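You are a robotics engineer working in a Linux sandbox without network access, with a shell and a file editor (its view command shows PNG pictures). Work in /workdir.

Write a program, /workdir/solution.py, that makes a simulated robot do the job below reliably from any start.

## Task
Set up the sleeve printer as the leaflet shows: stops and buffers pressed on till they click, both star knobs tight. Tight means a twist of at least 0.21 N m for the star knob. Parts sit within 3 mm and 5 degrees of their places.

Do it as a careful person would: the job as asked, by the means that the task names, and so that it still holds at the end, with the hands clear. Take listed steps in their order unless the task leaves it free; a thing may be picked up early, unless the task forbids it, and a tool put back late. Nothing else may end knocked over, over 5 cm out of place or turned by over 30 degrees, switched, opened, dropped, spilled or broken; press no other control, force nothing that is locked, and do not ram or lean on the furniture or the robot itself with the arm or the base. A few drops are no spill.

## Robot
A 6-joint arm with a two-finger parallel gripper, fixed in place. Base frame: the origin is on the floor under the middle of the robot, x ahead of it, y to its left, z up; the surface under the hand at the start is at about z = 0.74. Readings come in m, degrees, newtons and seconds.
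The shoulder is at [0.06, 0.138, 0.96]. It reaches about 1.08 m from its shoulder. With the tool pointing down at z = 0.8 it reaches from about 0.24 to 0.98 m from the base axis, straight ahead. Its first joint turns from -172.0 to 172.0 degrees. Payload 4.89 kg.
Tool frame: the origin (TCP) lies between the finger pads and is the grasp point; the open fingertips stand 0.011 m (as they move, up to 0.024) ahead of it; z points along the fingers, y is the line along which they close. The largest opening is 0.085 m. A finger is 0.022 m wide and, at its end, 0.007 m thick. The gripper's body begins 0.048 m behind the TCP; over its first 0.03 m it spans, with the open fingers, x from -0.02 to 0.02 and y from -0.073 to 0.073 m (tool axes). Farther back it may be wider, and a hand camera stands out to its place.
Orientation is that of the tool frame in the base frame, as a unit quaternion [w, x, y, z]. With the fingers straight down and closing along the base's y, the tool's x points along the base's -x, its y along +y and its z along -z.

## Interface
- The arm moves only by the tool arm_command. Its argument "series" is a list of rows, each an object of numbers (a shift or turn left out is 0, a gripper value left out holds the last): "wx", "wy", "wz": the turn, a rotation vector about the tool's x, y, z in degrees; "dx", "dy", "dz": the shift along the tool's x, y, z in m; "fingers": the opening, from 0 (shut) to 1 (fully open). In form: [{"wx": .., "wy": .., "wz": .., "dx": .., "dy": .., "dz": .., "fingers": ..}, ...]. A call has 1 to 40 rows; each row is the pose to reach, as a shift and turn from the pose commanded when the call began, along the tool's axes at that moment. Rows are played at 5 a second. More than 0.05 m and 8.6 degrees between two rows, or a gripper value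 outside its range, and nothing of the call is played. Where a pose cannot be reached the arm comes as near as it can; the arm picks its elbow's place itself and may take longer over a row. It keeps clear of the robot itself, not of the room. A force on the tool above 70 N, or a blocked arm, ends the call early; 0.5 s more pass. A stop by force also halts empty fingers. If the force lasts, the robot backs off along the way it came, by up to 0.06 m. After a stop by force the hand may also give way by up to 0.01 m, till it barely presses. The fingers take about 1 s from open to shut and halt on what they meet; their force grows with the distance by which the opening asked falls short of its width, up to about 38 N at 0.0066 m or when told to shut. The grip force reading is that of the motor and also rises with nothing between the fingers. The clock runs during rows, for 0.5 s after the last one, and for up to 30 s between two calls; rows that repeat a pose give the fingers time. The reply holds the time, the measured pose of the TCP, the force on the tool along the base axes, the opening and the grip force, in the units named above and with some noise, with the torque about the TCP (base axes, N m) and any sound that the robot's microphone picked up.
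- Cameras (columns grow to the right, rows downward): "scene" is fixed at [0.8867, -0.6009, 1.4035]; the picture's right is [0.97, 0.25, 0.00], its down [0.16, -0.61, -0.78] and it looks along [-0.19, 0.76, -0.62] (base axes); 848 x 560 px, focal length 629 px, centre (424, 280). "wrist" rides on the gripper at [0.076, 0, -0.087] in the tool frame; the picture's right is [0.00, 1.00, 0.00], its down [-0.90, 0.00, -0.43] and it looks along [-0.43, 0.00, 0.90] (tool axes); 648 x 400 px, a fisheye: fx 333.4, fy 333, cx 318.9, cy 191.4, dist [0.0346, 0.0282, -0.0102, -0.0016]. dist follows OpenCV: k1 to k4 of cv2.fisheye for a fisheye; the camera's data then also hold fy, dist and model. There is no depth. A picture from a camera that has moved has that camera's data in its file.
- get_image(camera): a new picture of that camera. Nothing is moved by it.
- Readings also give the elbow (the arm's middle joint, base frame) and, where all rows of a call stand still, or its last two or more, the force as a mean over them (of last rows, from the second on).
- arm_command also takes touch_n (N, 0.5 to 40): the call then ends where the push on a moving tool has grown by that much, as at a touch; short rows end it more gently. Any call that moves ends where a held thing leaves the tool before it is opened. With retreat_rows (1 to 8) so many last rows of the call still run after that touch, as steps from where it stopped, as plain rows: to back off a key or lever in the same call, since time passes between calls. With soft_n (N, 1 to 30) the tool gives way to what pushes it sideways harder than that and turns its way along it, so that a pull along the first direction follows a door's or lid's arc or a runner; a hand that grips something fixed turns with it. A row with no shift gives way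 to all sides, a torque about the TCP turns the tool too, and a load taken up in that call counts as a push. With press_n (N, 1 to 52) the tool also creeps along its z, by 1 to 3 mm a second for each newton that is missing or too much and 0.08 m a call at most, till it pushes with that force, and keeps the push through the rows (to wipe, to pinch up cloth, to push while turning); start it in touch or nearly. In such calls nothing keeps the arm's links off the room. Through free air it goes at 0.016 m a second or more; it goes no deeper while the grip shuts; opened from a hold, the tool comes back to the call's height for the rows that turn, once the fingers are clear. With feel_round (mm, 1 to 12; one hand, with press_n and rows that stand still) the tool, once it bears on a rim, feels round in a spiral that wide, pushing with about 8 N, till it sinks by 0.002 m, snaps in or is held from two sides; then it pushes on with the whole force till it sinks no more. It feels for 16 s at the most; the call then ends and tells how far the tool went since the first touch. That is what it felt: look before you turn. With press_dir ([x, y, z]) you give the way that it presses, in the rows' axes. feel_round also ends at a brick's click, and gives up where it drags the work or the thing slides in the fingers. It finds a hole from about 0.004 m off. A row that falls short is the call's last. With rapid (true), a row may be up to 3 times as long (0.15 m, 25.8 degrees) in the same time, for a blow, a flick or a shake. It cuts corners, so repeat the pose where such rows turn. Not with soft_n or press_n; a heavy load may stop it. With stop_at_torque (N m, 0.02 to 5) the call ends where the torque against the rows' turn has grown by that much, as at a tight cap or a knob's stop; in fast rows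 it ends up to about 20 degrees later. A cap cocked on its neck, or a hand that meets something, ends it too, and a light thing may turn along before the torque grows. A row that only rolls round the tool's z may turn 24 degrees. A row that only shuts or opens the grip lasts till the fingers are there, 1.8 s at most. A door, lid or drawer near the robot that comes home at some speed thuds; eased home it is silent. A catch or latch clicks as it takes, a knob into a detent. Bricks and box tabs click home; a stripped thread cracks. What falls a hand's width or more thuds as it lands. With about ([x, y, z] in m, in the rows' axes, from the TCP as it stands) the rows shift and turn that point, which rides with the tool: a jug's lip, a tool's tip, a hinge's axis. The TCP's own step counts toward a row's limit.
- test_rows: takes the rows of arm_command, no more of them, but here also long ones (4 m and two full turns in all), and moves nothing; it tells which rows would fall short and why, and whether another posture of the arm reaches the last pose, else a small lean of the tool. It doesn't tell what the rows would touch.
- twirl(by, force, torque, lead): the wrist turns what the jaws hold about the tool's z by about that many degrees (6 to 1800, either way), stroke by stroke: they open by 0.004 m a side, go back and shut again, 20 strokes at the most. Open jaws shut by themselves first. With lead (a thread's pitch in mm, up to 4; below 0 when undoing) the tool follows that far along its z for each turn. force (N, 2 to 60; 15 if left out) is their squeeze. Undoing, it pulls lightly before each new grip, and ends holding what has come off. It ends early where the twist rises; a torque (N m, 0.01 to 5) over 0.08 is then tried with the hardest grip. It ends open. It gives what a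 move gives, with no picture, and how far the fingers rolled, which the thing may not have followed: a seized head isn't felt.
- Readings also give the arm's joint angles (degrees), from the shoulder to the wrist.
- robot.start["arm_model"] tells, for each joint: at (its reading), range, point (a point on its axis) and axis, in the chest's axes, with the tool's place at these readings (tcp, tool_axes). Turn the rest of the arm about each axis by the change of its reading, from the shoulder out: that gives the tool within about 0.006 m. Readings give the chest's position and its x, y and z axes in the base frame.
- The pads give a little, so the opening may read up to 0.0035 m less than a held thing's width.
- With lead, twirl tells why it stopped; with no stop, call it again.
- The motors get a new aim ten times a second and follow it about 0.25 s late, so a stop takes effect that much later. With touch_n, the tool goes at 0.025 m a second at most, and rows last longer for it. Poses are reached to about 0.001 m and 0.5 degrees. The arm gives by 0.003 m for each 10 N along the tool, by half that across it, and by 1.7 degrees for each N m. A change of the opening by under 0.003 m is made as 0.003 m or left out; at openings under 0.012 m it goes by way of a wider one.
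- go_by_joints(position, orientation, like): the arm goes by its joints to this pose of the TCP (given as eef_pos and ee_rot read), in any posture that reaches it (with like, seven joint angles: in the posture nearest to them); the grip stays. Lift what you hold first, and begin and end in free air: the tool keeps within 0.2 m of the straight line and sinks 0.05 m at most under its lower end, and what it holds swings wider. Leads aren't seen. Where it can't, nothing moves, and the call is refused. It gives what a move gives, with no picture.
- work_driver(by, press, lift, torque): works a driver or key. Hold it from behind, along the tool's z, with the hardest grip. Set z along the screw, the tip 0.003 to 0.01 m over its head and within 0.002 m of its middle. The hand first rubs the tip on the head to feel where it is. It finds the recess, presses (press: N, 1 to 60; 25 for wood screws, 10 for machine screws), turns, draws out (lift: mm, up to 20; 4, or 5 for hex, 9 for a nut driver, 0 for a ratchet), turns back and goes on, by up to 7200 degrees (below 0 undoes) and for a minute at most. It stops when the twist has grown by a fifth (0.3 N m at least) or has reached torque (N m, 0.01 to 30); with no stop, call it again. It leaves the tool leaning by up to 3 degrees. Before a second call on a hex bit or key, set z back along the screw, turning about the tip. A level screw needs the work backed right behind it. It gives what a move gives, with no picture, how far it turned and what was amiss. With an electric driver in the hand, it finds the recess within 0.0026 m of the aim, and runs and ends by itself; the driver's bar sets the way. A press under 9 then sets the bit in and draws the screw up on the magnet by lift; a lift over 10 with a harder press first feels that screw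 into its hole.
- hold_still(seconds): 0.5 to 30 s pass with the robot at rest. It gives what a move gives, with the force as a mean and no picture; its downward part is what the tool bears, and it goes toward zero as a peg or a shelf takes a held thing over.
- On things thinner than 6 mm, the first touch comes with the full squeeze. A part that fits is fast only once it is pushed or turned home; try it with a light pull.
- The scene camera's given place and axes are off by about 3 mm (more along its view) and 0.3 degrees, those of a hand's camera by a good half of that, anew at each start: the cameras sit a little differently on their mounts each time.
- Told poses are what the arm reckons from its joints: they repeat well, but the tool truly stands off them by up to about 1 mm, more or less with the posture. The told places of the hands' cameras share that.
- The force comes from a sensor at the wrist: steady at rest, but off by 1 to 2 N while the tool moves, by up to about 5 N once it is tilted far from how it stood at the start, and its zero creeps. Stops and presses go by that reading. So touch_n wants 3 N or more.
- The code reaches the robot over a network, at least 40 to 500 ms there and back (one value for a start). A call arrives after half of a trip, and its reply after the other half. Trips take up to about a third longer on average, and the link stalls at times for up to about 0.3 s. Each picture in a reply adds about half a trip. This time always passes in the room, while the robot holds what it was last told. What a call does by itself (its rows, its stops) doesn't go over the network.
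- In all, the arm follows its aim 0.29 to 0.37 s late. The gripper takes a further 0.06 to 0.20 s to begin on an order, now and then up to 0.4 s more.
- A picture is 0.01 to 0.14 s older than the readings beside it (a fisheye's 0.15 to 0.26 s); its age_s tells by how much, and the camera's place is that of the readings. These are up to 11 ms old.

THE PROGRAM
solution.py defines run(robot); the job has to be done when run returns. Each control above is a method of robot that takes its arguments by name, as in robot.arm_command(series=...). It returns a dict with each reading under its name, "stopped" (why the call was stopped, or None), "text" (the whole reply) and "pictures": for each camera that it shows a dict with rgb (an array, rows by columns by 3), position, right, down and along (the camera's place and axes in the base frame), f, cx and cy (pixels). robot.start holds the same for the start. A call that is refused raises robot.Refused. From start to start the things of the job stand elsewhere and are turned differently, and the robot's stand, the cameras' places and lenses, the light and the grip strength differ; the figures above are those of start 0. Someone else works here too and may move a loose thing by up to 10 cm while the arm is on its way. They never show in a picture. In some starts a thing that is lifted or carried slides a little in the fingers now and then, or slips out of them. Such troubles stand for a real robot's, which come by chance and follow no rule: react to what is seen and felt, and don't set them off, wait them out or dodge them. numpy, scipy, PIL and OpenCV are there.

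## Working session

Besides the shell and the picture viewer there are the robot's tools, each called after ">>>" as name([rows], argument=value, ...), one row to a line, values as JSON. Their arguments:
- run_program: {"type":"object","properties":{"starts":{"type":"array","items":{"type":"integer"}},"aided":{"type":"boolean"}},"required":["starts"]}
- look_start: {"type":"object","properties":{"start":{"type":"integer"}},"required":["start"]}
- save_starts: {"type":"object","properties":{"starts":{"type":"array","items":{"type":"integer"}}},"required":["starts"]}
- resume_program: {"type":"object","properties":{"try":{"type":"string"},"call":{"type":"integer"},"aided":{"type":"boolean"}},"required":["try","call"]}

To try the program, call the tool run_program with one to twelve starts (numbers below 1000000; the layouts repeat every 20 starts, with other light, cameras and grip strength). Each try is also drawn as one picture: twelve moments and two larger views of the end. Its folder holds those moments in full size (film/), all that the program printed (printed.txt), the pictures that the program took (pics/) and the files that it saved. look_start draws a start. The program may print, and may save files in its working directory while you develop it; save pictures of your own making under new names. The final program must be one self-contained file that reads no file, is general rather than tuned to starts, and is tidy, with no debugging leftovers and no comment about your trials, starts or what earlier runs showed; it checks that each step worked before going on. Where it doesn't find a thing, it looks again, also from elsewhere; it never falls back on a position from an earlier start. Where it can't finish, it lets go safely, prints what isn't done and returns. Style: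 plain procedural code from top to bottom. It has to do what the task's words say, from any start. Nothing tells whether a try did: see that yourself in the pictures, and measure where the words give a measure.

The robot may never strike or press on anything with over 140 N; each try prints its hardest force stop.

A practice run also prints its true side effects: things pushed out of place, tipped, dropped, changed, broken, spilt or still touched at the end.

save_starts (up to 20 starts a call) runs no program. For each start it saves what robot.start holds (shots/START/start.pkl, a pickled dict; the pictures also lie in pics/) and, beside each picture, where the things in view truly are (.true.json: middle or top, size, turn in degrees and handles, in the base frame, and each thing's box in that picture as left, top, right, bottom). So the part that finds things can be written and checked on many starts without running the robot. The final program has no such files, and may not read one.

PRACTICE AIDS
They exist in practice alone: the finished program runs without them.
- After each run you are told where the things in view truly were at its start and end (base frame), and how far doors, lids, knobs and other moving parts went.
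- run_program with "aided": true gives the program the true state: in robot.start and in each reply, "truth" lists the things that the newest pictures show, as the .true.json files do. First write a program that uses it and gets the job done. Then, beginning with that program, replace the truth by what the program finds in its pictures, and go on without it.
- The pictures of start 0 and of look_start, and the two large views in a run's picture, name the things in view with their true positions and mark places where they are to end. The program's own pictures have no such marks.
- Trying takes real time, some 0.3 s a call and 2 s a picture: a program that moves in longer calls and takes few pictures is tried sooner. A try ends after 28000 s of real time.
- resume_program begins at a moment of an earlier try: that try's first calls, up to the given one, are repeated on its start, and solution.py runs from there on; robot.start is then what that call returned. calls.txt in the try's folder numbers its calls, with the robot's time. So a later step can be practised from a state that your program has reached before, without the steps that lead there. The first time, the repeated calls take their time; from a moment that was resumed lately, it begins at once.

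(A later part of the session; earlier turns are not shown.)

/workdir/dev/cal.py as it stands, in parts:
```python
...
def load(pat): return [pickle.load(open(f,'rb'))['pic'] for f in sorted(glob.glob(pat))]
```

```bash
cd /workdir; cat runs/006_start2/printed.txt | cut -c1-420
```

```text
cal 903 0.19342724220639498 [ 73.87  -0.56 -87.43] [-19.99 -19.83  88.44] [640.13  39.69 739.99] [  0.02   0.08 -45.05]
bed [457. 244. 746.] [ 0.  0. 33.] -> [457.44 244.98 745.78] [ 0.    0.   32.72] [0.97 0.96] [145, 112]
grip t: 82.8 | eef_pos: [0.4579, 0.2451, 0.7686] | force: [-1.1, 0.4, 3.7] | mean force: [-0.99, 0.17, 1.7] | wrist_torque: [-0.18, 0.02, 0.03] | width: 0.056 | grip_force: 29.7
in hand [ 0.19  0.04 22.82] [   0.31 -179.83   -0.29] 0.9333333333333333
lifted t: 85.1 | eef_pos: [0.4574, 0.2451, 0.8189] | force: [-1.4, -0.2, -2.5] | mean force: [-1.09, -0.12, -2.33] | wrist_torque: [0.03, -0.2, -0.02] | width: 0.056 | grip_force: 29.4
over [-0.01 -0.12 13.9 ] [-0.09 -0.12  0.08]
check [ 0.06  0.12 23.17] [   0.31 -179.09   -0.32] 1.0 [28]
t: 101.9 | eef_pos: [0.6672, 0.0663, 0.7895] | force: [-0.5, -0.6, 0.2] | mean force: [-0.38, -0.17, -0.05] | wrist_torque: [-0.07, -0.13, -0.05] | width: 0.056 | grip_force: 29.7
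   rel [ 0.19  0.05 -0.7 ] [-0.05 -0.22  0.08]
stop [ 744.  -236.   745.5] [  0.   0. -32.] -> [ 744.48 -234.68  746.09] [  0.     0.   -19.34] [0.84 0.91] [45, 45]
grip t: 129.2 | eef_pos: [0.7482, -0.2344, 0.7745] | force: [-0.4, -0.7, 0.7] | mean force: [-0.09, -0.49, 0.7] | wrist_torque: [0.09, -0.06, 0.01] | width: 0.0176 | grip_force: 29.5
in hand [ 3.67  0.08 28.41] [ 16.79 179.2   -0.18] 0.6666666666666666
lifted t: 131.6 | eef_pos: [0.7481, -0.2346, 0.824] | force: [0.2, -0.6, 0.1] | mean force: [-0.3, -0.44, 0.33] | wrist_torque: [0.08, 0.02, -0.01] | width: 0.0176 | grip_force: 30.2
over [-0.09 -0.35 13.81] [-0.24 -0.09 -0.45]
check [ 1.93  0.1  31.6 ] [ -16.61 -176.74    2.1 ] 0.9032258064516129 [31]
t: 147.6 | eef_pos: [0.5691, 0.1635, 0.8091] | force: [-0.2, -0.1, 0.6] | wrist_torque: [0.04, -0.07, 0.0] | width: 0.0176 | grip_force: 29.6 | stopped in row 3: the force on the tool changed by as much as was asked; the commanded pose now lies on the row's line, as far along as the tool got STOP stopped in row 3: the force on the tool changed by as much as was asked; the commanded pose now lies on the row's line, as
   rel [ 0.05 -0.21 13.11] [-0.24 -0.09 -0.45]
t: 150.5 | eef_pos: [0.569, 0.1636, 0.8089] | force: [-4.3, -0.1, 15.5] | mean force: [-4.28, -0.2, 14.38] | wrist_torque: [-0.04, -0.11, -0.02] | width: 0.0176 | grip_force: 29.9
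   rel [ 0.04 -0.05 12.9 ] [ 0.08 -0.35 -0.45]
t: 153.3 | eef_pos: [0.5689, 0.1636, 0.8089] | force: [-8.5, -0.2, 30.0] | mean force: [-8.24, -0.23, 28.8] | wrist_torque: [-0.13, -0.12, 0.01] | width: 0.0176 | grip_force: 29.8
   rel [ 0.15 -0.12 12.87] [ 0.07 -0.72 -0.45]
check [ 2.15  0.08 31.29] [ -16.59 -176.78    1.98] 0.8709677419354839 [31]
t: 156.3 | eef_pos: [0.5695, 0.1637, 0.809] | force: [0.1, -0.2, 0.4] | mean force: [-0.2, -0.12, 0.56] | wrist_torque: [0.02, 0.0, 0.0] | width: 0.0265 | grip_force: 0.0
seated? [-0.  -0.   1.4] [-0. -0.  0.] 0.6888888888888889
stop [ 945.  -162.   745.5] [  0.   0. -46.] -> [ 945.4  -161.14  746.43] [  0.    0.  -34.5] [0.91 0.82] [45, 45]
grip t: 184.2 | eef_pos: [0.9489, -0.1619, 0.7909] | force: [0.2, 0.0, 0.6] | mean force: [0.08, -0.14, 0.63] | wrist_torque: [0.02, 0.02, 0.0] | width: 0.0 | grip_force: 23.8
in hand [ 3.13  0.77 44.46] [   1.36 -179.88    0.18] 0.88
lifted t: 186.5 | eef_pos: [0.9488, -0.1614, 0.8416] | force: [0.4, -0.4, 0.2] | mean force: [-0.05, -0.47, 0.45] | wrist_torque: [0.05, 0.05, -0.01] | width: 0.0 | grip_force: 24.1
over [ 0.25 -0.26 14.04] [-0.08 -0.17 89.98]
check [ 1.96  1.62 46.1 ] [ -1.47 177.07  -3.2 ] 0.3333333333333333 [27]
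t: 204.2 | eef_pos: [0.593, 0.0903, 0.8113] | force: [-0.2, -0.7, 0.3] | mean force: [-0.1, -0.66, 0.62] | wrist_torque: [0.09, -0.03, 0.0] | width: 0.0 | grip_force: 24.3
   rel [ 0.27 -0.11 -0.66] [-0.08 -0.17 89.98]
t: 207.1 | eef_pos: [0.5928, 0.0902, 0.8088] | force: [-3.8, -0.4, 16.0] | mean force: [-3.66, -0.45, 14.14] | wrist_torque: [0.1, -0.04, 0.01] | width: 0.0 | grip_force: 20.3
   rel [ 0.24 -0.24 -3.16] [-0.03 -0.29 89.98]
t: 209.9 | eef_pos: [0.5927, 0.0901, 0.8087] | force: [-8.5, -0.5, 31.1] | mean force: [-7.75, -0.65, 28.77] | wrist_torque: [0.18, -0.08, 0.0] | width: 0.0 | grip_force: 20.1
   rel [ 0.23 -0.18 -3.28] [ 0.19 -0.48 89.98]
check [ 3.58  0.14 44.16] [   1.56 -179.76    2.59] 0.3333333333333333 [15]
t: 212.9 | eef_pos: [0.593, 0.0904, 0.8089] | force: [-0.5, -0.1, 1.2] | mean force: [-0.41, -0.02, 1.3] | wrist_torque: [0.0, -0.08, 0.0] | width: 0.0259 | grip_force: 0.0
seated? [-0.   -0.    2.05] [-0. -0.  0.] 0.3181818181818182
stop [ 798.  -297.   745.5] [  0.   0. 127.] -> [ 798.12 -295.91  745.75] [  0.     0.   115.46] [0.91 0.93] [45, 45]
grip t: 236.6 | eef_pos: [0.8017, -0.2964, 0.7741] | force: [-0.9, -0.8, 1.0] | mean force: [-0.73, -0.82, 1.02] | wrist_torque: [0.1, -0.14, 0.0] | width: 0.0176 | grip_force: 29.6
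in hand [ 3.58 -0.01 28.36] [-20.   178.68  -0.4 ] 0.7428571428571429
lifted t: 238.9 | eef_pos: [0.8015, -0.2964, 0.8236] | force: [-0.2, -1.3, 0.6] | mean force: [-0.23, -1.02, 0.6] | wrist_torque: [0.19, -0.03, -0.02] | width: 0.0176 | grip_force: 29.3
over [ 0.05  0.24 13.56] [ 0.12  0.06 89.92]
check [ 2.09  0.27 30.36] [-19.76 178.    -2.41] 0.96875 [32]
t: 250.3 | eef_pos: [0.6915, -0.007, 0.809] | force: [-0.1, -0.3, 1.0] | wrist_torque: [0.05, -0.01, -0.01] | width: 0.0176 | grip_force: 30.0 | stopped in row 3: the force on the tool changed by as much as was asked; the commanded pose now lies on the row's line, as far along as the tool got STOP stopped in row 3: the force on the tool changed by as much as was asked; the commanded pose now lies on the row's line, a
   rel [ 0.12  0.31 13.36] [ 0.12  0.06 89.92]
t: 253.2 | eef_pos: [0.6914, -0.0071, 0.8089] | force: [-4.6, -0.1, 16.2] | mean force: [-3.8, -0.13, 14.29] | wrist_torque: [0.21, 0.0, 0.04] | width: 0.0176 | grip_force: 30.1
   rel [ 0.04  0.31 13.24] [ 0.47 -0.04 89.93]
t: 256.0 | eef_pos: [0.6914, -0.0072, 0.8088] | force: [-8.8, 0.9, 32.1] | mean force: [-8.0, 0.38, 28.81] | wrist_torque: [0.31, 0.12, 0.03] | width: 0.0176 | grip_force: 30.0
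   rel [ 0.15  0.35 13.13] [ 0.59 -0.26 90.03]
check [ 2.11  0.36 30.26] [-19.65 178.07  -2.49] 0.875 [32]
t: 259.0 | eef_pos: [0.692, -0.0072, 0.8091] | force: [-0.7, -0.1, 0.3] | mean force: [-0.26, -0.15, 0.2] | wrist_torque: [0.01, -0.09, 0.0] | width: 0.0256 | grip_force: 0.0
seated? [-0.   -0.    1.01] [-0. -0.  0.] 0.8888888888888888
buffer [ 796. -187.  746.] [  -0.   -0. -176.] -> [ 796.66 -186.49  745.53] [  0.     0.   174.68] [0.93 0.93] [45, 45]
grip t: 283.3 | eef_pos: [0.797, -0.1866, 0.7743] | force: [-0.7, 0.4, 0.9] | mean force: [-0.58, 0.32, 0.79] | wrist_torque: [-0.06, -0.1, 0.0] | width: 0.0164 | grip_force: 30.1
in hand [ 0.01 -0.58 28.77] [  -0.38 -179.88    0.18] 0.4444444444444444
lifted t: 285.6 | eef_pos: [0.7968, -0.1866, 0.8241] | force: [-0.7, 0.0, 0.1] | mean force: [-0.56, -0.23, 0.39] | wrist_torque: [-0.01, -0.09, -0.01] | width: 0.0164 | grip_force: 29.5
over [-0.02 -0.1  13.76] [-0.1   0.23 90.07]
check [-0.7   0.12 29.56] [  2.05 178.44  -0.09] 0.7380952380952381 [42]
t: 296.5 | eef_pos: [0.5349, 0.1112, 0.7966] | force: [0.4, -0.6, 0.9] | mean force: [0.11, 0.22, 2.98] | wrist_torque: [0.08, 0.06, 0.0] | width: 0.018 | grip_force: 29.9 | stopped in row 7: the force on the tool changed by as much as was asked; the commanded pose now lies on the row's line, as far along as the tool got STOP stopped in row 7: the force on the tool changed by as much as was asked; the commanded pose 
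   rel [0.57 0.47 0.26] [-0.1   0.23 90.07]
t: 299.3 | eef_pos: [0.5353, 0.1109, 0.7963] | force: [-0.6, -0.2, 15.8] | mean force: [-0.78, -0.16, 13.75] | wrist_torque: [0.09, 0.04, -0.01] | width: 0.018 | grip_force: 29.8
   rel [ 1.21  0.6  -0.03] [-0.24 -0.11 90.07]
t: 302.2 | eef_pos: [0.5352, 0.1113, 0.7911] | force: [-4.4, -0.3, 29.0] | mean force: [-3.66, 0.41, 25.75] | wrist_torque: [0.28, 0.03, -0.06] | width: 0.018 | grip_force: 30.1 | heard: snap
   rel [ 0.74  0.8  -5.24] [-0.05  0.11 89.97]
check [ 4.6  -0.04 21.44] [ -0.52 179.48  -2.98] 0.37142857142857144 [35]
t: 305.0 | eef_pos: [0.5351, 0.1113, 0.7911] | force: [-0.4, 0.0, 0.9] | mean force: [-0.08, -0.08, 1.06] | wrist_torque: [0.0, -0.06, 0.01] | width: 0.0259 | grip_force: 0.0
seated? [ 0.    0.   -0.86] [-0. -0.  0.] 0.6818181818181818
buffer [ 842. -275.  746.] [  0.   0. 107.] -> [ 842.58 -274.75  746.23] [ 0.   0.  96.8] [0.96 0.87] [45, 45]
grip t: 329.0 | eef_pos: [0.8429, -0.2743, 0.7749] | force: [-0.2, -0.2, 1.8] | mean force: [-0.15, -0.16, 1.72] | wrist_torque: [0.01, -0.03, -0.01] | width: 0.0164 | grip_force: 29.3
in hand [-0.04 -0.43 28.67] [ 20.35 178.6   -0.14] 0.5714285714285714
lifted t: 331.4 | eef_pos: [0.8426, -0.2744, 0.8246] | force: [-0.4, 0.1, -0.2] | mean force: [-0.4, 0.11, 0.12] | wrist_torque: [-0.01, -0.05, -0.01] | width: 0.0164 | grip_force: 29.9
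over [-0.07  0.06 14.42] [ 0.43 -0.15 89.96]
check [-2.66  0.09 32.7 ] [ -21.11 -177.28    0.41] 0.65625 [32]
t: 338.7 | eef_pos: [0.7112, -0.0661, 0.797] | force: [0.3, -0.1, 2.0] | mean force: [-0.1, 0.05, 3.33] | wrist_torque: [-0.02, 0.02, 0.0] | width: 0.0176 | grip_force: 30.2 | stopped in row 7: the force on the tool changed by as much as was asked; the commanded pose now lies on the row's line, as far along as the tool got STOP stopped in row 7: the force on the tool changed by as much as was asked; the commanded pos
   rel [0.38 0.06 1.12] [ 0.43 -0.15 89.96]
t: 341.6 | eef_pos: [0.7118, -0.0662, 0.7971] | force: [-0.6, -0.4, 15.7] | mean force: [-1.41, 0.39, 13.65] | wrist_torque: [-0.04, 0.02, 0.0] | width: 0.0176 | grip_force: 30.2
   rel [1.03 0.46 1.22] [ 0.26 -0.46 89.96]
t: 344.4 | eef_pos: [0.7117, -0.0659, 0.7929] | force: [-5.8, 2.7, 31.1] | mean force: [-4.94, 2.13, 26.96] | wrist_torque: [0.08, -0.03, -0.03] | width: 0.0176 | grip_force: 29.9 | heard: snap
   rel [ 0.73  0.68 -2.98] [ 0.42 -0.55 89.96]
check [-0.99  0.06 27.46] [ 20.31 178.2    0.23] 0.7333333333333333 [30]
t: 347.4 | eef_pos: [0.7117, -0.0658, 0.7928] | force: [-0.8, 0.0, 1.1] | mean force: [-0.87, -0.21, 1.24] | wrist_torque: [0.0, -0.11, -0.01] | width: 0.0259 | grip_force: 0.1
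seated? [-0.   -0.    0.32] [-0. -0.  0.] 0.6511627906976745
screen [336. 396. 746.] [  -0.   -0. -136.] -> [336.69 395.68 746.69] [  -0.     -0.   -135.74] [0.34 0.48] [228, 231]
grip t: 377.4 | eef_pos: [0.38, 0.3512, 0.7751] | force: [-0.4, 0.7, 1.4] | mean force: [-0.28, 0.52, 1.0] | wrist_torque: [-0.2, -0.15, 0.01] | width: 0.0252 | grip_force: 29.9
in hand [-3.06 62.47 28.21] [179.83   0.28   0.3 ] 0.5660377358490566
lifted t: 379.7 | eef_pos: [0.3801, 0.3508, 0.8258] | force: [-0.1, -0.1, -1.8] | mean force: [-0.28, -0.15, -1.66] | wrist_torque: [-0.09, -0.11, -0.01] | width: 0.0252 | grip_force: 29.8
check [-3.08 62.49 27.18] [-178.53    0.     -0.26] 0.7058823529411766 [51]
over [-0.18  0.12 51.74] [-0.01  0.05 -0.05]
check [-2.67 62.62 27.29] [-178.93    0.03    0.12] 0.84 [50]
t: 396.8 | eef_pos: [0.7134, 0.1088, 0.8597] | force: [0.2, 0.3, -1.5] | wrist_torque: [0.02, -0.12, 0.01] | width: 0.0252 | grip_force: 29.9 | stopped in row 6: the force on the tool changed by as much as was asked; the commanded pose now lies on the row's line, as far along as the tool got STOP stopped in row 6: the force on the tool changed by as much as was asked; the commanded pose now lies on the row's line, as
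   rel [-0.17  0.26 44.34] [-0.01  0.05 -0.05]
plate [ 816.  -152.   745.5] [  0.   0. -43.] -> [ 816.25 -151.66  746.41] [  0.     0.   -43.15] [0.93 0.96] [68, 73]
grip t: 429.1 | eef_pos: [0.8165, -0.152, 0.7719] | force: [0.2, 0.1, 1.2] | mean force: [0.16, -0.14, 0.95] | wrist_torque: [-0.01, 0.03, 0.0] | width: 0.0239 | grip_force: 29.8
in hand [ 0.35 -0.03 25.48] [   0.43 -179.76   -0.53] 0.6785714285714287
lifted t: 431.5 | eef_pos: [0.8164, -0.1517, 0.822] | force: [-0.1, -0.1, -0.7] | mean force: [-0.22, -0.1, -0.52] | wrist_torque: [0.01, -0.03, -0.02] | width: 0.0239 | grip_force: 29.4
over [ 0.17  0.46 27.92] [ 0.12 -0.03  0.01]
check [-0.05  0.34 25.37] [   1.17 -179.41    0.52] 0.3333333333333333 [60]
t: 450.3 | eef_pos: [0.6484, 0.1745, 0.8621] | force: [0.4, -0.2, 3.1] | wrist_torque: [0.02, -0.03, 0.01] | width: 0.0239 | grip_force: 30.1 | stops so far: 1, the hardest at 103 N | stopped in row 3: the force on the tool changed by as much as was asked; the commanded pose now lies on the row's line, as far along as the tool got STOP stopped in row 3: the force on the tool changed by as much as was asked; the comma
   rel [ 0.07  0.65 27.52] [-0.09 -0.12  0.  ]
plate [ 874.  -207.   745.5] [  0.   0. -43.] -> [ 875.04 -206.23  745.91] [  0.    0.  -43.4] [0.94 0.96] [68, 73]
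grip t: 481.3 | eef_pos: [0.8755, -0.2066, 0.7718] | force: [-0.7, 0.3, 2.2] | mean force: [-0.39, 0.24, 1.85] | wrist_torque: [-0.05, -0.09, 0.0] | width: 0.0239 | grip_force: 29.7 | stops so far: 1, the hardest at 103 N
in hand [ 0.44 -0.01 25.89] [   0.12 -179.96    0.17] 0.8571428571428571
lifted t: 483.7 | eef_pos: [0.8748, -0.206, 0.8213] | force: [-0.3, -0.3, 0.2] | mean force: [-0.17, -0.37, 0.22] | wrist_torque: [0.05, -0.06, -0.01] | width: 0.0239 | grip_force: 29.9 | stops so far: 1, the hardest at 103 N
over [-0.28 -0.13 27.77] [ 0.1  -0.29  0.31]
check [ 0.52 -0.06 25.72] [   0.06 -178.86    0.04] 0.8392857142857143 [56]
t: 495.2 | eef_pos: [0.7747, 0.0465, 0.8356] | force: [-0.5, -0.8, 2.0] | mean force: [-1.15, -0.49, 6.74] | wrist_torque: [0.12, -0.08, 0.0] | width: 0.0239 | grip_force: 29.0 | stops so far: 1, the hardest at 103 N | stopped in row 12: the force on the tool changed by as much as was asked; the commanded pose now lies on the row's line, as far along as the tool got STOP stopped in row 12: the force on the tool chang
   rel [-0.17 -0.48  0.87] [ 0.1  -0.29  0.31]
knob [ 855. -119.  746.] [ 0.  0. 92.] -> [ 855.08 -117.74  745.7 ] [ 0.    0.   91.72] [0.85 0.85] [54, 54]
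grip t: 523.3 | eef_pos: [0.8554, -0.1178, 0.7781] | force: [-0.8, -0.5, 0.6] | mean force: [-0.9, -0.15, 0.74] | wrist_torque: [0.09, -0.11, 0.0] | width: 0.0284 | grip_force: 30.2 | stops so far: 1, the hardest at 103 N
in hand [-0.72  0.34 32.4 ] [-180.     -0.12    0.  ] 0.5609756097560976
lifted t: 525.6 | eef_pos: [0.8551, -0.1177, 0.8283] | force: [-0.5, -0.4, 0.3] | mean force: [-0.49, -0.5, 0.34] | wrist_torque: [0.06, -0.08, -0.01] | width: 0.0284 | grip_force: 29.8 | stops so far: 1, the hardest at 103 N
over [ 0.22 -0.17 19.11] [  -0.14    0.16 -119.74]
check [-3.3  -0.27 35.1 ] [-178.58   -0.83   -2.85] 0.8249999999999998 [40]
t: 537.7 | eef_pos: [0.647, 0.1739, 0.858] | force: [0.8, -0.3, 1.2] | wrist_torque: [0.13, 0.01, 0.04] | width: 0.0284 | grip_force: 29.6 | stops so far: 1, the hardest at 103 N | stopped in row 6: the force on the tool changed by as much as was asked; the commanded pose now lies on the row's line, as far along as the tool got STOP stopped in row 6: the force on the tool changed by as much as was asked; the commande
   rel [-0.35  0.07  7.51] [  -0.07    0.35 -119.74]
t: 605.2 | eef_pos: [0.6472, 0.1743, 0.8546] | force: [-0.8, -0.3, 1.3] | mean force: [-0.75, -0.34, 1.06] | wrist_torque: [0.04, -0.11, 0.0] | width: 0.0428 | grip_force: 0.0 | stops so far: 1, the hardest at 103 N | fingers rolled: 1060.0 | strokes: 7
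   rel [-0.2  -1.09  4.11] [ 0.11 -0.14 80.98]
t: 670.9 | eef_pos: [0.6466, 0.1738, 0.852] | force: [-0.5, -0.3, 1.0] | mean force: [-0.93, -0.23, 1.17] | wrist_torque: [0.05, -0.07, 0.0] | width: 0.0439 | grip_force: 0.0 | stops so far: 1, the hardest at 103 N | fingers rolled: 900.0 | strokes: 6
   rel [-0.22 -1.95  1.51] [-0.05 -0.07 81.81]
t: 706.4 | eef_pos: [0.6473, 0.1739, 0.8516] | force: [-0.9, -0.8, 0.1] | mean force: [-1.11, -0.73, 0.2] | wrist_torque: [0.11, -0.12, 0.0] | width: 0.0439 | grip_force: 0.1 | stops so far: 1, the hardest at 103 N | fingers rolled: 200.0 | strokes: 4 | stopped: the twist at the wrist rose to the torque asked for STOP the twist at the wrist rose to the torque asked for
   rel [0.05 0.06 1.11] [  -0.42    0.08 -138.35]
knob [ 891. -156.  746.] [  0.   0. 143.] -> [ 891.59 -154.8   745.69] [  0.     0.   142.95] [0.91 0.76] [53, 55]
grip t: 734.2 | eef_pos: [0.8915, -0.1551, 0.7783] | force: [-0.5, -0.2, 0.6] | mean force: [-0.58, -0.25, 0.43] | wrist_torque: [0.04, -0.07, -0.01] | width: 0.0284 | grip_force: 29.2 | stops so far: 1, the hardest at 103 N
in hand [-0.34 -0.1  32.61] [179.81   1.21   0.28] 0.675
lifted t: 736.5 | eef_pos: [0.8915, -0.155, 0.8286] | force: [-1.2, -0.2, -0.1] | mean force: [-1.06, -0.37, 0.03] | wrist_torque: [0.03, -0.18, -0.02] | width: 0.0284 | grip_force: 29.4 | stops so far: 1, the hardest at 103 N
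over [ 0.15  0.08 19.15] [   0.15   -0.05 -120.2 ]
check [-3.15  0.03 35.33] [-179.91   -1.11   -3.91] 0.8500000000000001 [40]
t: 745.2 | eef_pos: [0.7752, 0.0472, 0.8583] | force: [-0.5, -0.4, 1.4] | wrist_torque: [0.06, -0.09, -0.01] | width: 0.0284 | grip_force: 29.7 | stops so far: 1, the hardest at 103 N | stopped in row 6: the force on the tool changed by as much as was asked; the commanded pose now lies on the row's line, as far along as the tool got STOP stopped in row 6: the force on the tool changed by as much as was asked; the com
   rel [0.31 0.5  7.85] [   0.15   -0.05 -120.2 ]
t: 813.7 | eef_pos: [0.7748, 0.0472, 0.8561] | force: [-1.1, -0.4, 0.6] | mean force: [-1.08, -0.31, 0.53] | wrist_torque: [0.07, -0.15, -0.01] | width: 0.0428 | grip_force: 0.1 | stops so far: 1, the hardest at 103 N | fingers rolled: 1070.0 | strokes: 7
   rel [-0.58  0.18  5.64] [ 0.33 -0.29 70.52]
t: 879.7 | eef_pos: [0.7743, 0.0467, 0.8558] | force: [-1.1, -0.1, 0.9] | mean force: [-0.98, 0.07, 0.68] | wrist_torque: [0.03, -0.15, -0.01] | width: 0.0439 | grip_force: 0.0 | stops so far: 1, the hardest at 103 N | fingers rolled: 900.0 | strokes: 6
   rel [-0.48 -0.74  5.34] [-0.1  -0.21 71.21]
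t: 915.2 | eef_pos: [0.7746, 0.047, 0.855] | force: [-0.4, 0.0, 0.5] | mean force: [-0.74, -0.33, 0.77] | wrist_torque: [0.02, -0.05, -0.01] | width: 0.0439 | grip_force: 0.0 | stops so far: 1, the hardest at 103 N | fingers rolled: 191.0 | strokes: 4 | stopped: the twist at the wrist rose to the torque asked for STOP the twist at the wrist rose to the torque asked for
   rel [0.11 0.18 4.55] [   0.57    0.58 -134.8 ]
pack [1008. -244.  746.] [ 0.  0. 18.] -> [1008.03 -243.36  746.19] [ 0.    0.   17.53] [0.94 0.97] [116, 116]
Traceback (most recent call last):
  File "solution.py", line 609, in run
    H=grab(th,0,0,3,44,squeeze=41); seat=B@pose([*CRADLE,DECK]); over(seat,H,(0,180),14,turn_tolerance=0.15); check(th,H)
  File "solution.py", line 557, in grab
    hop(moved(G,UP*40),width+12); settle_at(moved(G,UP*40))
                                  ~~~~~~~~~^^^^^^^^^^^^^^^^
  File "solution.py", line 471, in settle_at
    command([detour, goal, goal, goal])
    ~~~~~~~^^^^^^^^^^^^^^^^^^^^^^^^^^^^
  File "solution.py", line 424, in command
    return note(state["robot"].arm_command(series=[row_of(change, opening) for change in changes], **options))
                ~~~~~~~~~~~~~~~~~~~~~~~~~~^^^^^^^^^^^^^^^^^^^^^^^^^^^^^^^^^^^^^^^^^^^^^^^^^^^^^^^^^^^^^^^^^^^
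Refused: row 1 steps farther than a row can; nothing moved
```

```bash
cd /workdir; ls runs/006_start2 runs/006_start2/pics runs/006_start2/film | head -120; grep -n -i "103\|force on the tool above\|70 N" runs/006_start2/calls.txt | head -5; head -c 1500 runs/006_start2/calls.txt
```

```text
runs/006_start2:
calls.txt
film
film.png
pics
printed.txt
solution.py

runs/006_start2/film:
00_0s.png
01_30s.png
02_71s.png
03_96s.png
04_127s.png
05_184s.png
06_234s.png
07_329s.png
08_410s.png
09_516s.png
10_880s.png
11_927s.png

runs/006_start2/pics:
000_scene.json
000_scene.png
000_wrist.json
000_wrist.png
004_wrist.json
004_wrist.png
006_wrist.json
006_wrist.png
010_wrist.json
010_wrist.png
014_wrist.json
014_wrist.png
018_wrist.json
018_wrist.png
022_wrist.json
022_wrist.png
026_wrist.json
026_wrist.png
029_wrist.json
029_wrist.png
035_wrist.json
035_wrist.png
039_wrist.json
039_wrist.png
046_wrist.json
046_wrist.png
056_wrist.json
056_wrist.png
063_wrist.json
063_wrist.png
065_wrist.json
065_wrist.png
074_wrist.json
074_wrist.png
083_wrist.json
083_wrist.png
088_wrist.json
088_wrist.png
091_wrist.json
091_wrist.png
094_wrist.json
094_wrist.png
096_wrist.json
096_wrist.png
106_wrist.json
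106_wrist.png
116_wrist.json
116_wrist.png
121_wrist.json
121_wrist.png
124_wrist.json
124_wrist.png
127_wrist.json
127_wrist.png
129_wrist.json
129_wrist.png
135_wrist.json
135_wrist.png
142_wrist.json
142_wrist.png
146_wrist.json
146_wrist.png
150_wrist.json
150_wrist.png
152_wrist.json
152_wrist.png
154_wrist.json
154_wrist.png
160_wrist.json
160_wrist.png
166_wrist.json
166_wrist.png
170_wrist.json
170_wrist.png
173_wrist.json
173_wrist.png
176_wrist.json
176_wrist.png
178_wrist.json
178_wrist.png
184_wrist.json
184_wrist.png
187_wrist.json
187_wrist.png
191_wrist.json
191_wrist.png
195_wrist.json
195_wrist.png
198_wrist.json
198_wrist.png
200_wrist.json
200_wrist.png
207_wrist.json
207_wrist.png
209_wrist.json
209_wrist.png
216_wrist.json
44:44 103.8 s arm_command
103:103 229.6 s arm_command
1 4.8 s arm_command
2 6.7 s arm_command
3 6.8 s get_image
4 11.2 s arm_command
5 11.3 s get_image
6 16.3 s arm_command
7 18.4 s arm_command
8 18.5 s get_image
9 23.5 s arm_command
10 24.9 s arm_command
11 25.1 s get_image
12 30.1 s arm_command
13 33.1 s arm_command
14 33.3 s get_image
15 38.2 s arm_command
16 39.7 s arm_command
17 39.9 s get_image
18 44.8 s arm_command
19 47.9 s arm_command
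20 48.1 s get_image
21 52.0 s arm_command
22 52.3 s get_image
23 57.7 s arm_command
24 62.6 s arm_command
25 65.6 s arm_command
26 65.8 s get_image
27 70.8 s arm_command
28 72.2 s arm_command
29 72.4 s get_image
30 75.6 s arm_command
31 77.3 s arm_command
32 80.1 s arm_command
33 82.8 s arm_command
34 82.9 s get_image
35 85.1 s arm_command
36 89.9 s arm_command
37 92.6 s arm_command
38 94.2 s arm_command
39 95.9 s arm_command
40 97.5 s arm_command
41 99.2 s arm_command
42 99.4 s get_image
43 101.9 s arm_command
44 103.8 s arm_command
45 105.8 s arm_command
46 109.3 s arm_command
47 109.5 s get_image
48 114.6 s arm_command
49 114.8 s get_image
50 119.0 s arm_command
51 120.6 s arm_command
52 122.3 s arm_command
53 123.9 s arm_command
54 126.8 s arm_command
55 129.2 s arm_command
56 129.4 s get_image
57 131.6 s arm_command
58 136.4 s arm_command
59 141.1 s arm_command
60 142.8 s arm_command
61 144.4 s arm_command
62 146.1 s arm_command
63 146.2 s get_image
64 147.6 s arm_command
65 150.5 s arm_command
66 153.3 s arm_command
67 153.5 s get_image
68 156.3 s arm_command
69 158.3 s arm_command
7
```

View /workdir/runs/006_start2/film.png

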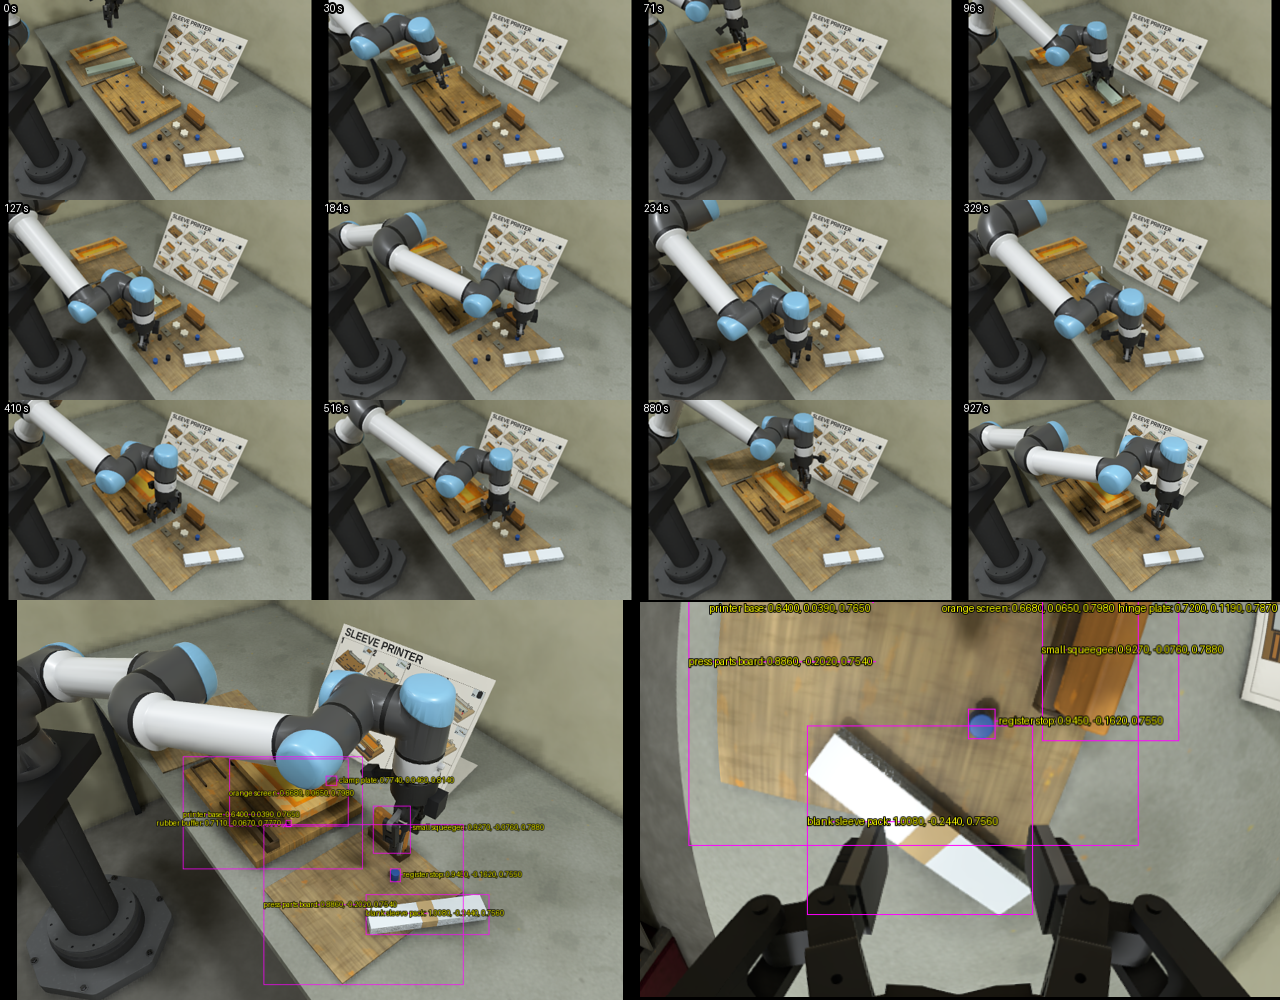

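```bash
cd /workdir; cat dev/show.py; grep get_image runs/006_start2/calls.txt | tr '\n' ';'; tail -30 runs/006_start2/calls.txt | tr '\n' ';'
```

```text
import sys,pickle,cv2,numpy as np
# show.py out cols scale files...
out,cols,sc=sys.argv[1],int(sys.argv[2]),float(sys.argv[3])
ims=[]
for f in sys.argv[4:]:
    flip=f.startswith('!'); f=f.lstrip('!')
    im=pickle.load(open(f,'rb'))['pic']['rgb'][:,:,::-1] if f.endswith('pkl') else cv2.imread(f)
    if flip: im=im[::-1,::-1]
    im=cv2.resize(im,None,fx=sc,fy=sc,interpolation=cv2.INTER_CUBIC if sc>1 else cv2.INTER_AREA)
    cv2.putText(im,f.split('/')[-1][:-4],(5,18),0,0.6,(0,0,255),1)
    ims.append(im)
h=max(i.shape[0] for i in ims); w=max(i.shape[1] for i in ims)
ims=[np.pad(i,((0,h-i.shape[0]),(0,w-i.shape[1]),(0,0))) for i in ims]
while len(ims)%cols: ims.append(ims[0]*0)
cv2.imwrite(out,np.vstack([np.hstack(ims[i:i+cols]) for i in range(0,len(ims),cols)]))
3 6.8 s get_image;5 11.3 s get_image;8 18.5 s get_image;11 25.1 s get_image;14 33.3 s get_image;17 39.9 s get_image;20 48.1 s get_image;22 52.3 s get_image;26 65.8 s get_image;29 72.4 s get_image;34 82.9 s get_image;42 99.4 s get_image;47 109.5 s get_image;49 114.8 s get_image;56 129.4 s get_image;63 146.2 s get_image;67 153.5 s get_image;70 158.5 s get_image;72 163.4 s get_image;74 168.6 s get_image;82 184.4 s get_image;91 201.9 s get_image;95 210.1 s get_image;98 215.2 s get_image;100 220.3 s get_image;102 225.4 s get_image;107 236.8 s get_image;113 248.9 s get_image;117 256.2 s get_image;120 261.2 s get_image;122 266.8 s get_image;124 272.1 s get_image;129 283.4 s get_image;134 294.3 s get_image;138 302.4 s get_image;141 307.2 s get_image;143 312.3 s get_image;145 317.7 s get_image;150 329.2 s get_image;153 336.6 s get_image;157 344.6 s get_image;160 349.6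 s get_image;163 359.4 s get_image;165 364.9 s get_image;171 377.6 s get_image;173 379.9 s get_image;179 394.9 s get_image;185 410.4 s get_image;187 415.7 s get_image;193 429.3 s get_image;204 449.0 s get_image;209 459.3 s get_image;211 464.6 s get_image;219 481.5 s get_image;224 492.0 s get_image;229 502.7 s get_image;231 508.1 s get_image;237 523.5 s get_image;242 535.6 s get_image;249 710.1 s get_image;251 715.0 s get_image;253 720.1 s get_image;259 734.3 s get_image;263 743.2 s get_image;270 918.9 s get_image;272 922.6 s get_image;274 924.6 s get_image;246 706.4 s twirl;247 707.9 s arm_command;248 709.9 s arm_command;249 710.1 s get_image;250 714.8 s arm_command;251 715.0 s get_image;252 720.0 s arm_command;253 720.1 s get_image;254 725.5 s arm_command;255 727.2 s arm_command;256 728.8 s arm_command;257 731.7 s arm_command;258 734.2 s arm_command;259 734.3 s get_image;260 736.5 s arm_command;261 741.4 s arm_command;262 743.0 s arm_command;263 743.2 s get_image;264 745.2 s arm_command;265 813.7 s twirl;266 879.7 s twirl;267 915.2 s twirl;268 916.6 s arm_command;269 918.7 s arm_command;270 918.9 s get_image;271 922.5 s arm_command;272 922.6 s get_image;273 924.4 s arm_command;274 924.6 s get_image;275 926.6 s arm_command;
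```

```bash
cd /workdir; P=runs/006_start2/pics; ls $P/*.png | tr '\n' ' ' | sed 's#runs/006_start2/pics/##g'; python3 dev/show.py v/a.png 3 0.8 $P/083_wrist.png $P/088_wrist.png $P/091_wrist.png $P/166_wrist.png $P/170_wrist.png $P/173_wrist.png $(ls $P/2[0-9][0-9]_wrist.png | sed -n '4,9p')
```

```text
000_scene.png 000_wrist.png 004_wrist.png 006_wrist.png 010_wrist.png 014_wrist.png 018_wrist.png 022_wrist.png 026_wrist.png 029_wrist.png 035_wrist.png 039_wrist.png 046_wrist.png 056_wrist.png 063_wrist.png 065_wrist.png 074_wrist.png 083_wrist.png 088_wrist.png 091_wrist.png 094_wrist.png 096_wrist.png 106_wrist.png 116_wrist.png 121_wrist.png 124_wrist.png 127_wrist.png 129_wrist.png 135_wrist.png 142_wrist.png 146_wrist.png 150_wrist.png 152_wrist.png 154_wrist.png 160_wrist.png 166_wrist.png 170_wrist.png 173_wrist.png 176_wrist.png 178_wrist.png 184_wrist.png 187_wrist.png 191_wrist.png 195_wrist.png 198_wrist.png 200_wrist.png 207_wrist.png 209_wrist.png 216_wrist.png 222_wrist.png 225_wrist.png 231_wrist.png 243_wrist.png 248_wrist.png 251_wrist.png 259_wrist.png 265_wrist.png 270_wrist.png 272_wrist.png 279_wrist.png 284_wrist.png 294_wrist.png 296_wrist.png 298_wrist.png 304_wrist.png 308_wrist.png 318_wrist.png 320_wrist.png 322_wrist.png 
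```

View /workdir/v/a.png

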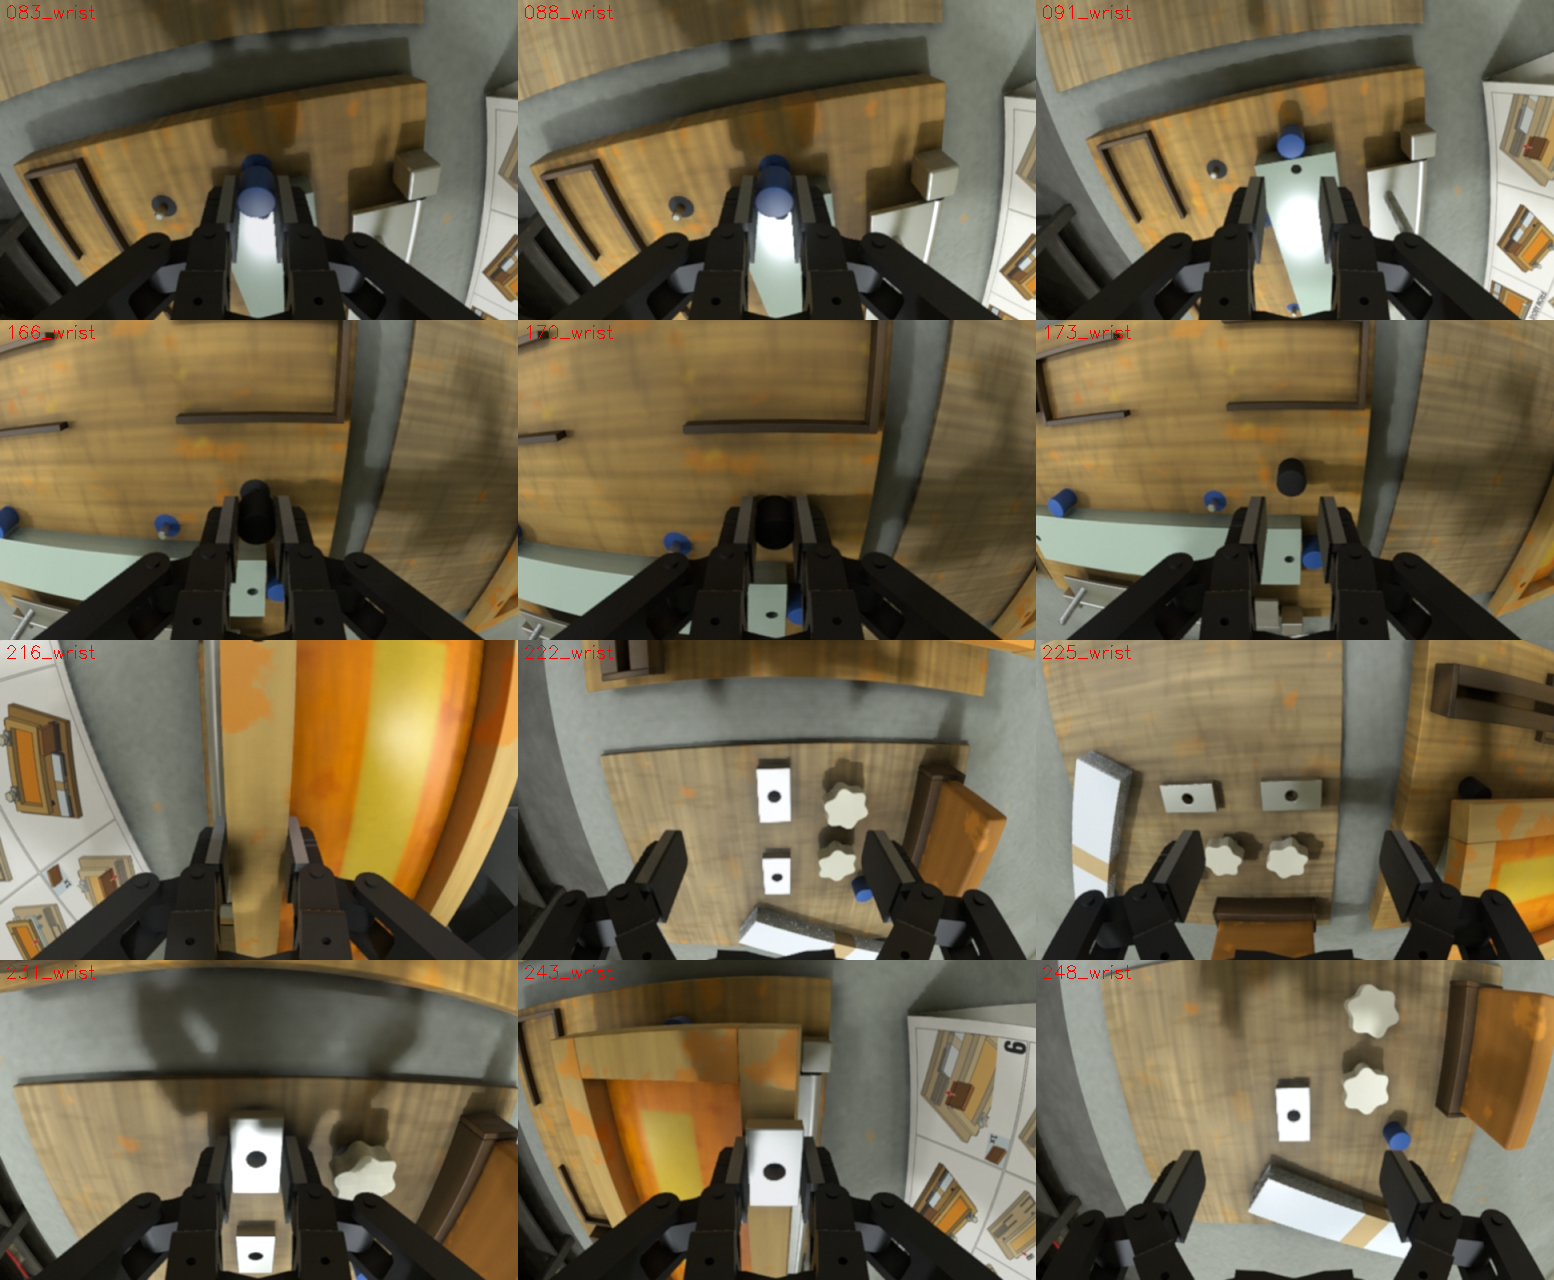

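```bash
cd /workdir; cat > dev/truth.py <<'E'
import json,numpy as np,sys
for s in range(20):
    d={}
    for cam in('scene','wrist'):
        for t in json.load(open(f'shots/{s}/pics/000_{cam}.true.json'))['things'] if isinstance(json.load(open(f'shots/{s}/pics/000_{cam}.true.json')),dict) else json.load(open(f'shots/{s}/pics/000_{cam}.true.json')):
            d[(t['name'],tuple(t['centre']))]=t
    ab={'printer base':'B','printing bed':'bed','orange screen':'scr','clamp plate':'pl','small squeegee':'sq','blank sleeve pack':'pk','register stop':'st','rubber buffer':'bu','star knob':'kn','press parts board':'PB','screen board':'SB'}
    out=[]
    for (n,c),t in sorted(d.items()):
        if n=='hinge plate': continue
        c=np.array(c)*1000
        out.append(f"{ab.get(n,n[:5])}({c[0]:.0f},{c[1]:.0f},{c[2]:.0f};{t['yaw']:.0f}"+(f" T{t['tilt']:.0f}" if t['tilt']>1 else '')+")")
    print(s,' '.join(out))
E
python3 dev/truth.py; python3 -c "
import json;print(json.dumps(json.load(open('/workdir/shots/0/pics/000_scene.true.json')))[:900])"
```

```text
0 pk(914,-115,756;-132) pl(781,-99,750;-75) pl(977,45,750;-168) scr(297,562,757;46) PB(841,-14,754;-45) B(605,216,765;-45) bed(452,429,755;52) st(752,-157,749;-117) st(880,-19,755;-20) st(926,14,755;-175) bu(632,-57,749;141 T88) bu(839,-35,756;159) sq(887,110,788;-45) kn(817,58,758;-170) kn(870,28,758;135)
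1 pk(960,-161,756;45) pl(814,-39,750;-25) pl(847,-91,750;-160) scr(360,424,757;47) B(675,145,765;-45) bed(512,343,755;47) st(814,-151,755;-99) st(839,-200,755;-159) st(1036,-28,755;-11) bu(748,-154,750;38) bu(870,-158,756;161) sq(958,39,788;-45) kn(859,1,758;-149) kn(924,-30,758;-64)
2 pk(1008,-244,756;18) pl(816,-152,750;-43) pl(874,-207,750;-43) scr(336,396,757;-136 T4) B(640,39,765;-45) bed(457,244,755;33) st(744,-236,755;-32) st(798,-297,755;127) st(945,-162,755;-46) bu(796,-187,756;-176) bu(842,-275,756;107) SB(395,277,743;-48) sq(928,-77,788;-43) kn(855,-119,758;92) kn(891,-156,758;143)
3 pk(833,-253,756;-143) pl(733,-84,750;-47) pl(788,-142,750;-47) scr(245,416,757;84) B(569,110,765;-45) bed(428,311,755;49) st(651,-116,755;-74) st(712,-170,755;-93) st(794,-96,755;119) bu(838,-164,756;136) bu(945,-91,756;-180) sq(850,-15,788;-47) kn(773,-22,758;-160) kn(882,-89,758;-154)
4 pk(960,-161,756;45) pl(885,45,750;119) pl(922,-99,750;-82) scr(385,508,757;106 T2) B(675,145,765;-45) bed(535,336,755;47) st(839,-187,755;-16) st(865,-143,755;12) st(1018,-16,755;-30) bu(775,-180,750;-126) bu(815,-117,756;48) sq(958,39,788;-45) kn(751,-117,758;35) kn(924,-12,758;-70)
5 pk(933,-251,756;36) pl(844,-104,750;-45) pl(900,-161,750;-45) scr(432,481,757;54) B(650,46,765;133) bed(524,316,755;46) st(757,-177,755;135) st(821,-217,755;-47) st(1006,-115,755;-156) bu(791,-231,756;39) bu(831,-158,756;147) sq(958,-32,788;-45) kn(887,-60,758;135) kn(940,-113,758;135)
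6 pk(1013,-143,756;-142) pl(808,-69,750;-45) pl(878,-158,750;133) scr(405,400,757;44) B(640,110,765;-45) bed(502,301,755;44) st(759,-179,755;135) st(829,-206,755;176) st(855,-15,755;126) bu(699,-186,749;134 T88) bu(820,-139,756;-49) SB(437,367,743;-46) sq(923,4,788;-45) kn(761,-116,758;62) kn(928,-77,758;70)
7 pk(925,-126,756;45) pl(829,-112,750;168) pl(1015,9,750;83) scr(360,490,757;46) B(640,180,765;-45) bed(458,393,755;46) st(783,-131,755;-139) st(789,-204,749;160 T87) st(868,-43,755;48) bu(798,-69,756;135) bu(807,16,756;122) sq(923,74,788;-45) kn(851,68,758;-101) kn(880,16,758;114)
8 pk(766,-149,756;43) pl(620,1,750;-50) pl(723,-54,750;-45) scr(177,515,757;-81) B(499,180,765;-45) bed(306,351,755;40) st(537,-91,749;133 T88) st(617,-108,755;135) st(703,-92,755;-60) bu(614,-57,756;70) bu(744,-98,756;33) sq(781,74,788;-45) kn(743,45,758;112) kn(801,-21,758;88)
9 pk(957,-142,756;93) pl(823,-68,750;-48) pl(830,-247,750;-87) scr(308,408,757;-143) PB(841,-85,754;-45) B(605,145,765;-45) bed(413,330,755;43) st(723,-144,755;135) st(761,-181,755;135) st(762,-54,755;99) bu(677,-48,752;25 T66) bu(792,-134,756;-172) sq(887,39,788;-45) kn(795,25,758;163) kn(870,-42,758;135)
10 pk(890,-20,756;45) pl(749,111,750;27) pl(829,52,750;-45) scr(338,673,757;-151) PB(841,57,754;-45) B(605,286,765;-45) bed(441,483,755;44) st(680,66,755;-152) st(793,-28,755;6) st(930,117,755;48) bu(776,23,756;-113) bu(782,199,749;40 T88) sq(887,180,788;-45) kn(817,152,758;135) kn(903,76,758;147)
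11 pk(1020,9,756;55) pl(793,-11,750;31) pl(880,-68,750;127) scr(298,465,757;-145) B(640,180,765;-45) bed(478,425,755;40) st(786,-203,749;-61 T87) st(833,-89,755;33) st(862,-114,755;119) bu(673,-54,749;-139 T88) bu(781,-150,756;-148) sq(923,74,788;-45) kn(825,100,754;48 T90) kn(880,8,758;48)
12 pk(938,-272,756;49) pl(813,-152,750;-41) pl(859,-203,750;-130) scr(299,339,757;17) B(660,17,765;-134) bed(542,212,754;62 T5) st(761,-263,755;-22) st(776,-196,755;-114) st(904,-125,755;89) bu(801,-80,750;128) bu(915,-207,756;127) sq(923,-72,788;-41) kn(869,-266,758;-28) kn(1029,-133,758;-89)
13 pk(948,-38,756;-142) pl(793,22,750;48) pl(849,-21,750;-26) scr(314,576,757;157 T2) B(605,216,765;-45) bed(435,383,755;45) st(661,-40,755;-166) st(728,-79,755;69) st(784,-35,755;-134) bu(820,-59,756;126) bu(965,74,756;-108) SB(370,448,743;-45) sq(887,110,788;-45) kn(817,81,758;135) kn(905,33,758;23)
14 pk(938,-176,755;83 T4) pl(870,28,750;119) pl(882,-61,750;47) scr(380,558,757;21) B(675,216,765;-45) bed(498,393,755;51) st(746,-63,755;40) st(846,-34,755;145) st(972,-12,755;141) bu(832,-121,756;172) bu(1040,50,756;-106) SB(426,451,743;-39) sq(958,110,788;-45) kn(800,-50,758;141) kn(874,115,758;72)
15 pk(891,-133,756;-174) pl(865,16,750;-45) pl(869,121,750;102) scr(341,584,757;-146) B(642,240,765;45) bed(487,458,755;54) st(750,30,755;-36) st(781,-63,755;109) st(837,-11,755;114) bu(707,41,753;54 T20) bu(743,-42,756;137) sq(923,145,788;-45) kn(776,-5,758;-47) kn(1006,4,758;107)
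16 pk(867,-124,756;49) pl(703,-100,750;-150 T13) pl(847,-51,750;-42) scr(327,579,757;-74) B(605,216,765;-45) bed(449,395,755;47) st(666,-24,755;69) st(783,-112,755;138) st(790,-67,755;72) bu(769,16,756;-175) bu(839,54,756;-45) SB(382,458,743;-43) sq(887,110,788;-45) kn(793,82,758;176) kn(870,28,758;135)
17 pk(757,-180,756;44) pl(618,-42,750;74) pl(712,-139,750;-12) scr(114,453,757;164 T2) B(463,145,765;-45) print(644,440,873;-50) bed(293,306,755;42) st(553,-122,755;134) st(660,-190,755;2) st(680,-102,755;47) bu(556,-57,749;60 T88) bu(640,-157,756;-67) sq(756,20,788;-46) kn(662,12,758;-38) kn(726,-49,758;-180)
18 pk(945,-91,755;42 T11) pl(738,2,750;-45) pl(832,-57,750;62) scr(352,545,757;-125) B(569,180,765;-45) bed(396,386,755;44) st(615,-74,755;-145) st(688,-108,755;135) st(775,-54,755;-72) bu(689,-32,756;135) bu(783,-95,756;31) SB(331,452,743;-46) sq(852,74,788;-45) kn(677,-152,752;127) kn(719,-71,758;-50)
19 pk(925,-267,756;45) pl(786,-120,750;172) pl(829,-170,750;85) scr(375,321,757;48) B(640,39,765;-45) bed(485,208,755;-133) st(759,-250,755;135) st(799,-313,755;-171) st(847,-273,755;19) bu(673,-231,750;162) bu(923,-191,756;160) sq(923,-67,788;-45) kn(799,-226,758;42) kn(996,-105,758;44)
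{"time_s": 0.0, "things": [{"name": "printer base", "centre": [0.605, 0.216, 0.765], "size": [0.35, 0.28, 0.05], "yaw": -45.0, "tilt": 0, "foot_top_z": [0.74, 0.79], "box": [270, 190, 513, 362]}, {"name": "printing bed", "centre": [0.452, 0.429, 0.755], "size": [0.262, 0.056, 0.018], "yaw": 52.0, "tilt": 0, "foot_top_z": [0.746, 0.764], "box": [278, 162, 405, 221]}, {"name": "orange screen", "centre": [0.297, 0.562, 0.757], "size": [0.3, 0.15, 0.022], "yaw": 46.0, "tilt": 0, "foot_top_z": [0.746, 0.768], "box": [221, 119, 375, 187]}, {"name": "clamp plate", "centre": [0.977, 0.045, 0.75], "size": [0.044, 0.024, 0.009], "yaw": -168.0, "tilt": 0, "foot_top_z": [0.746, 0.755], "box": [587, 369, 623, 387]}, {"name": "clamp plate", "centre": [0.781, -0.099, 0.75], "size": [0.044, 0.024, 0.009], "yaw": -75.0, "tilt": 0, "foot_top_z": [0.746, 0.755], "box": [433, 415, 453, 447]}, {"name": "smal
```

```bash
cd /workdir; python3 dev/show.py v/a.png 2 1 shots/{5,11,12,15}/pics/000_scene.png
```

```text
(no output)
```

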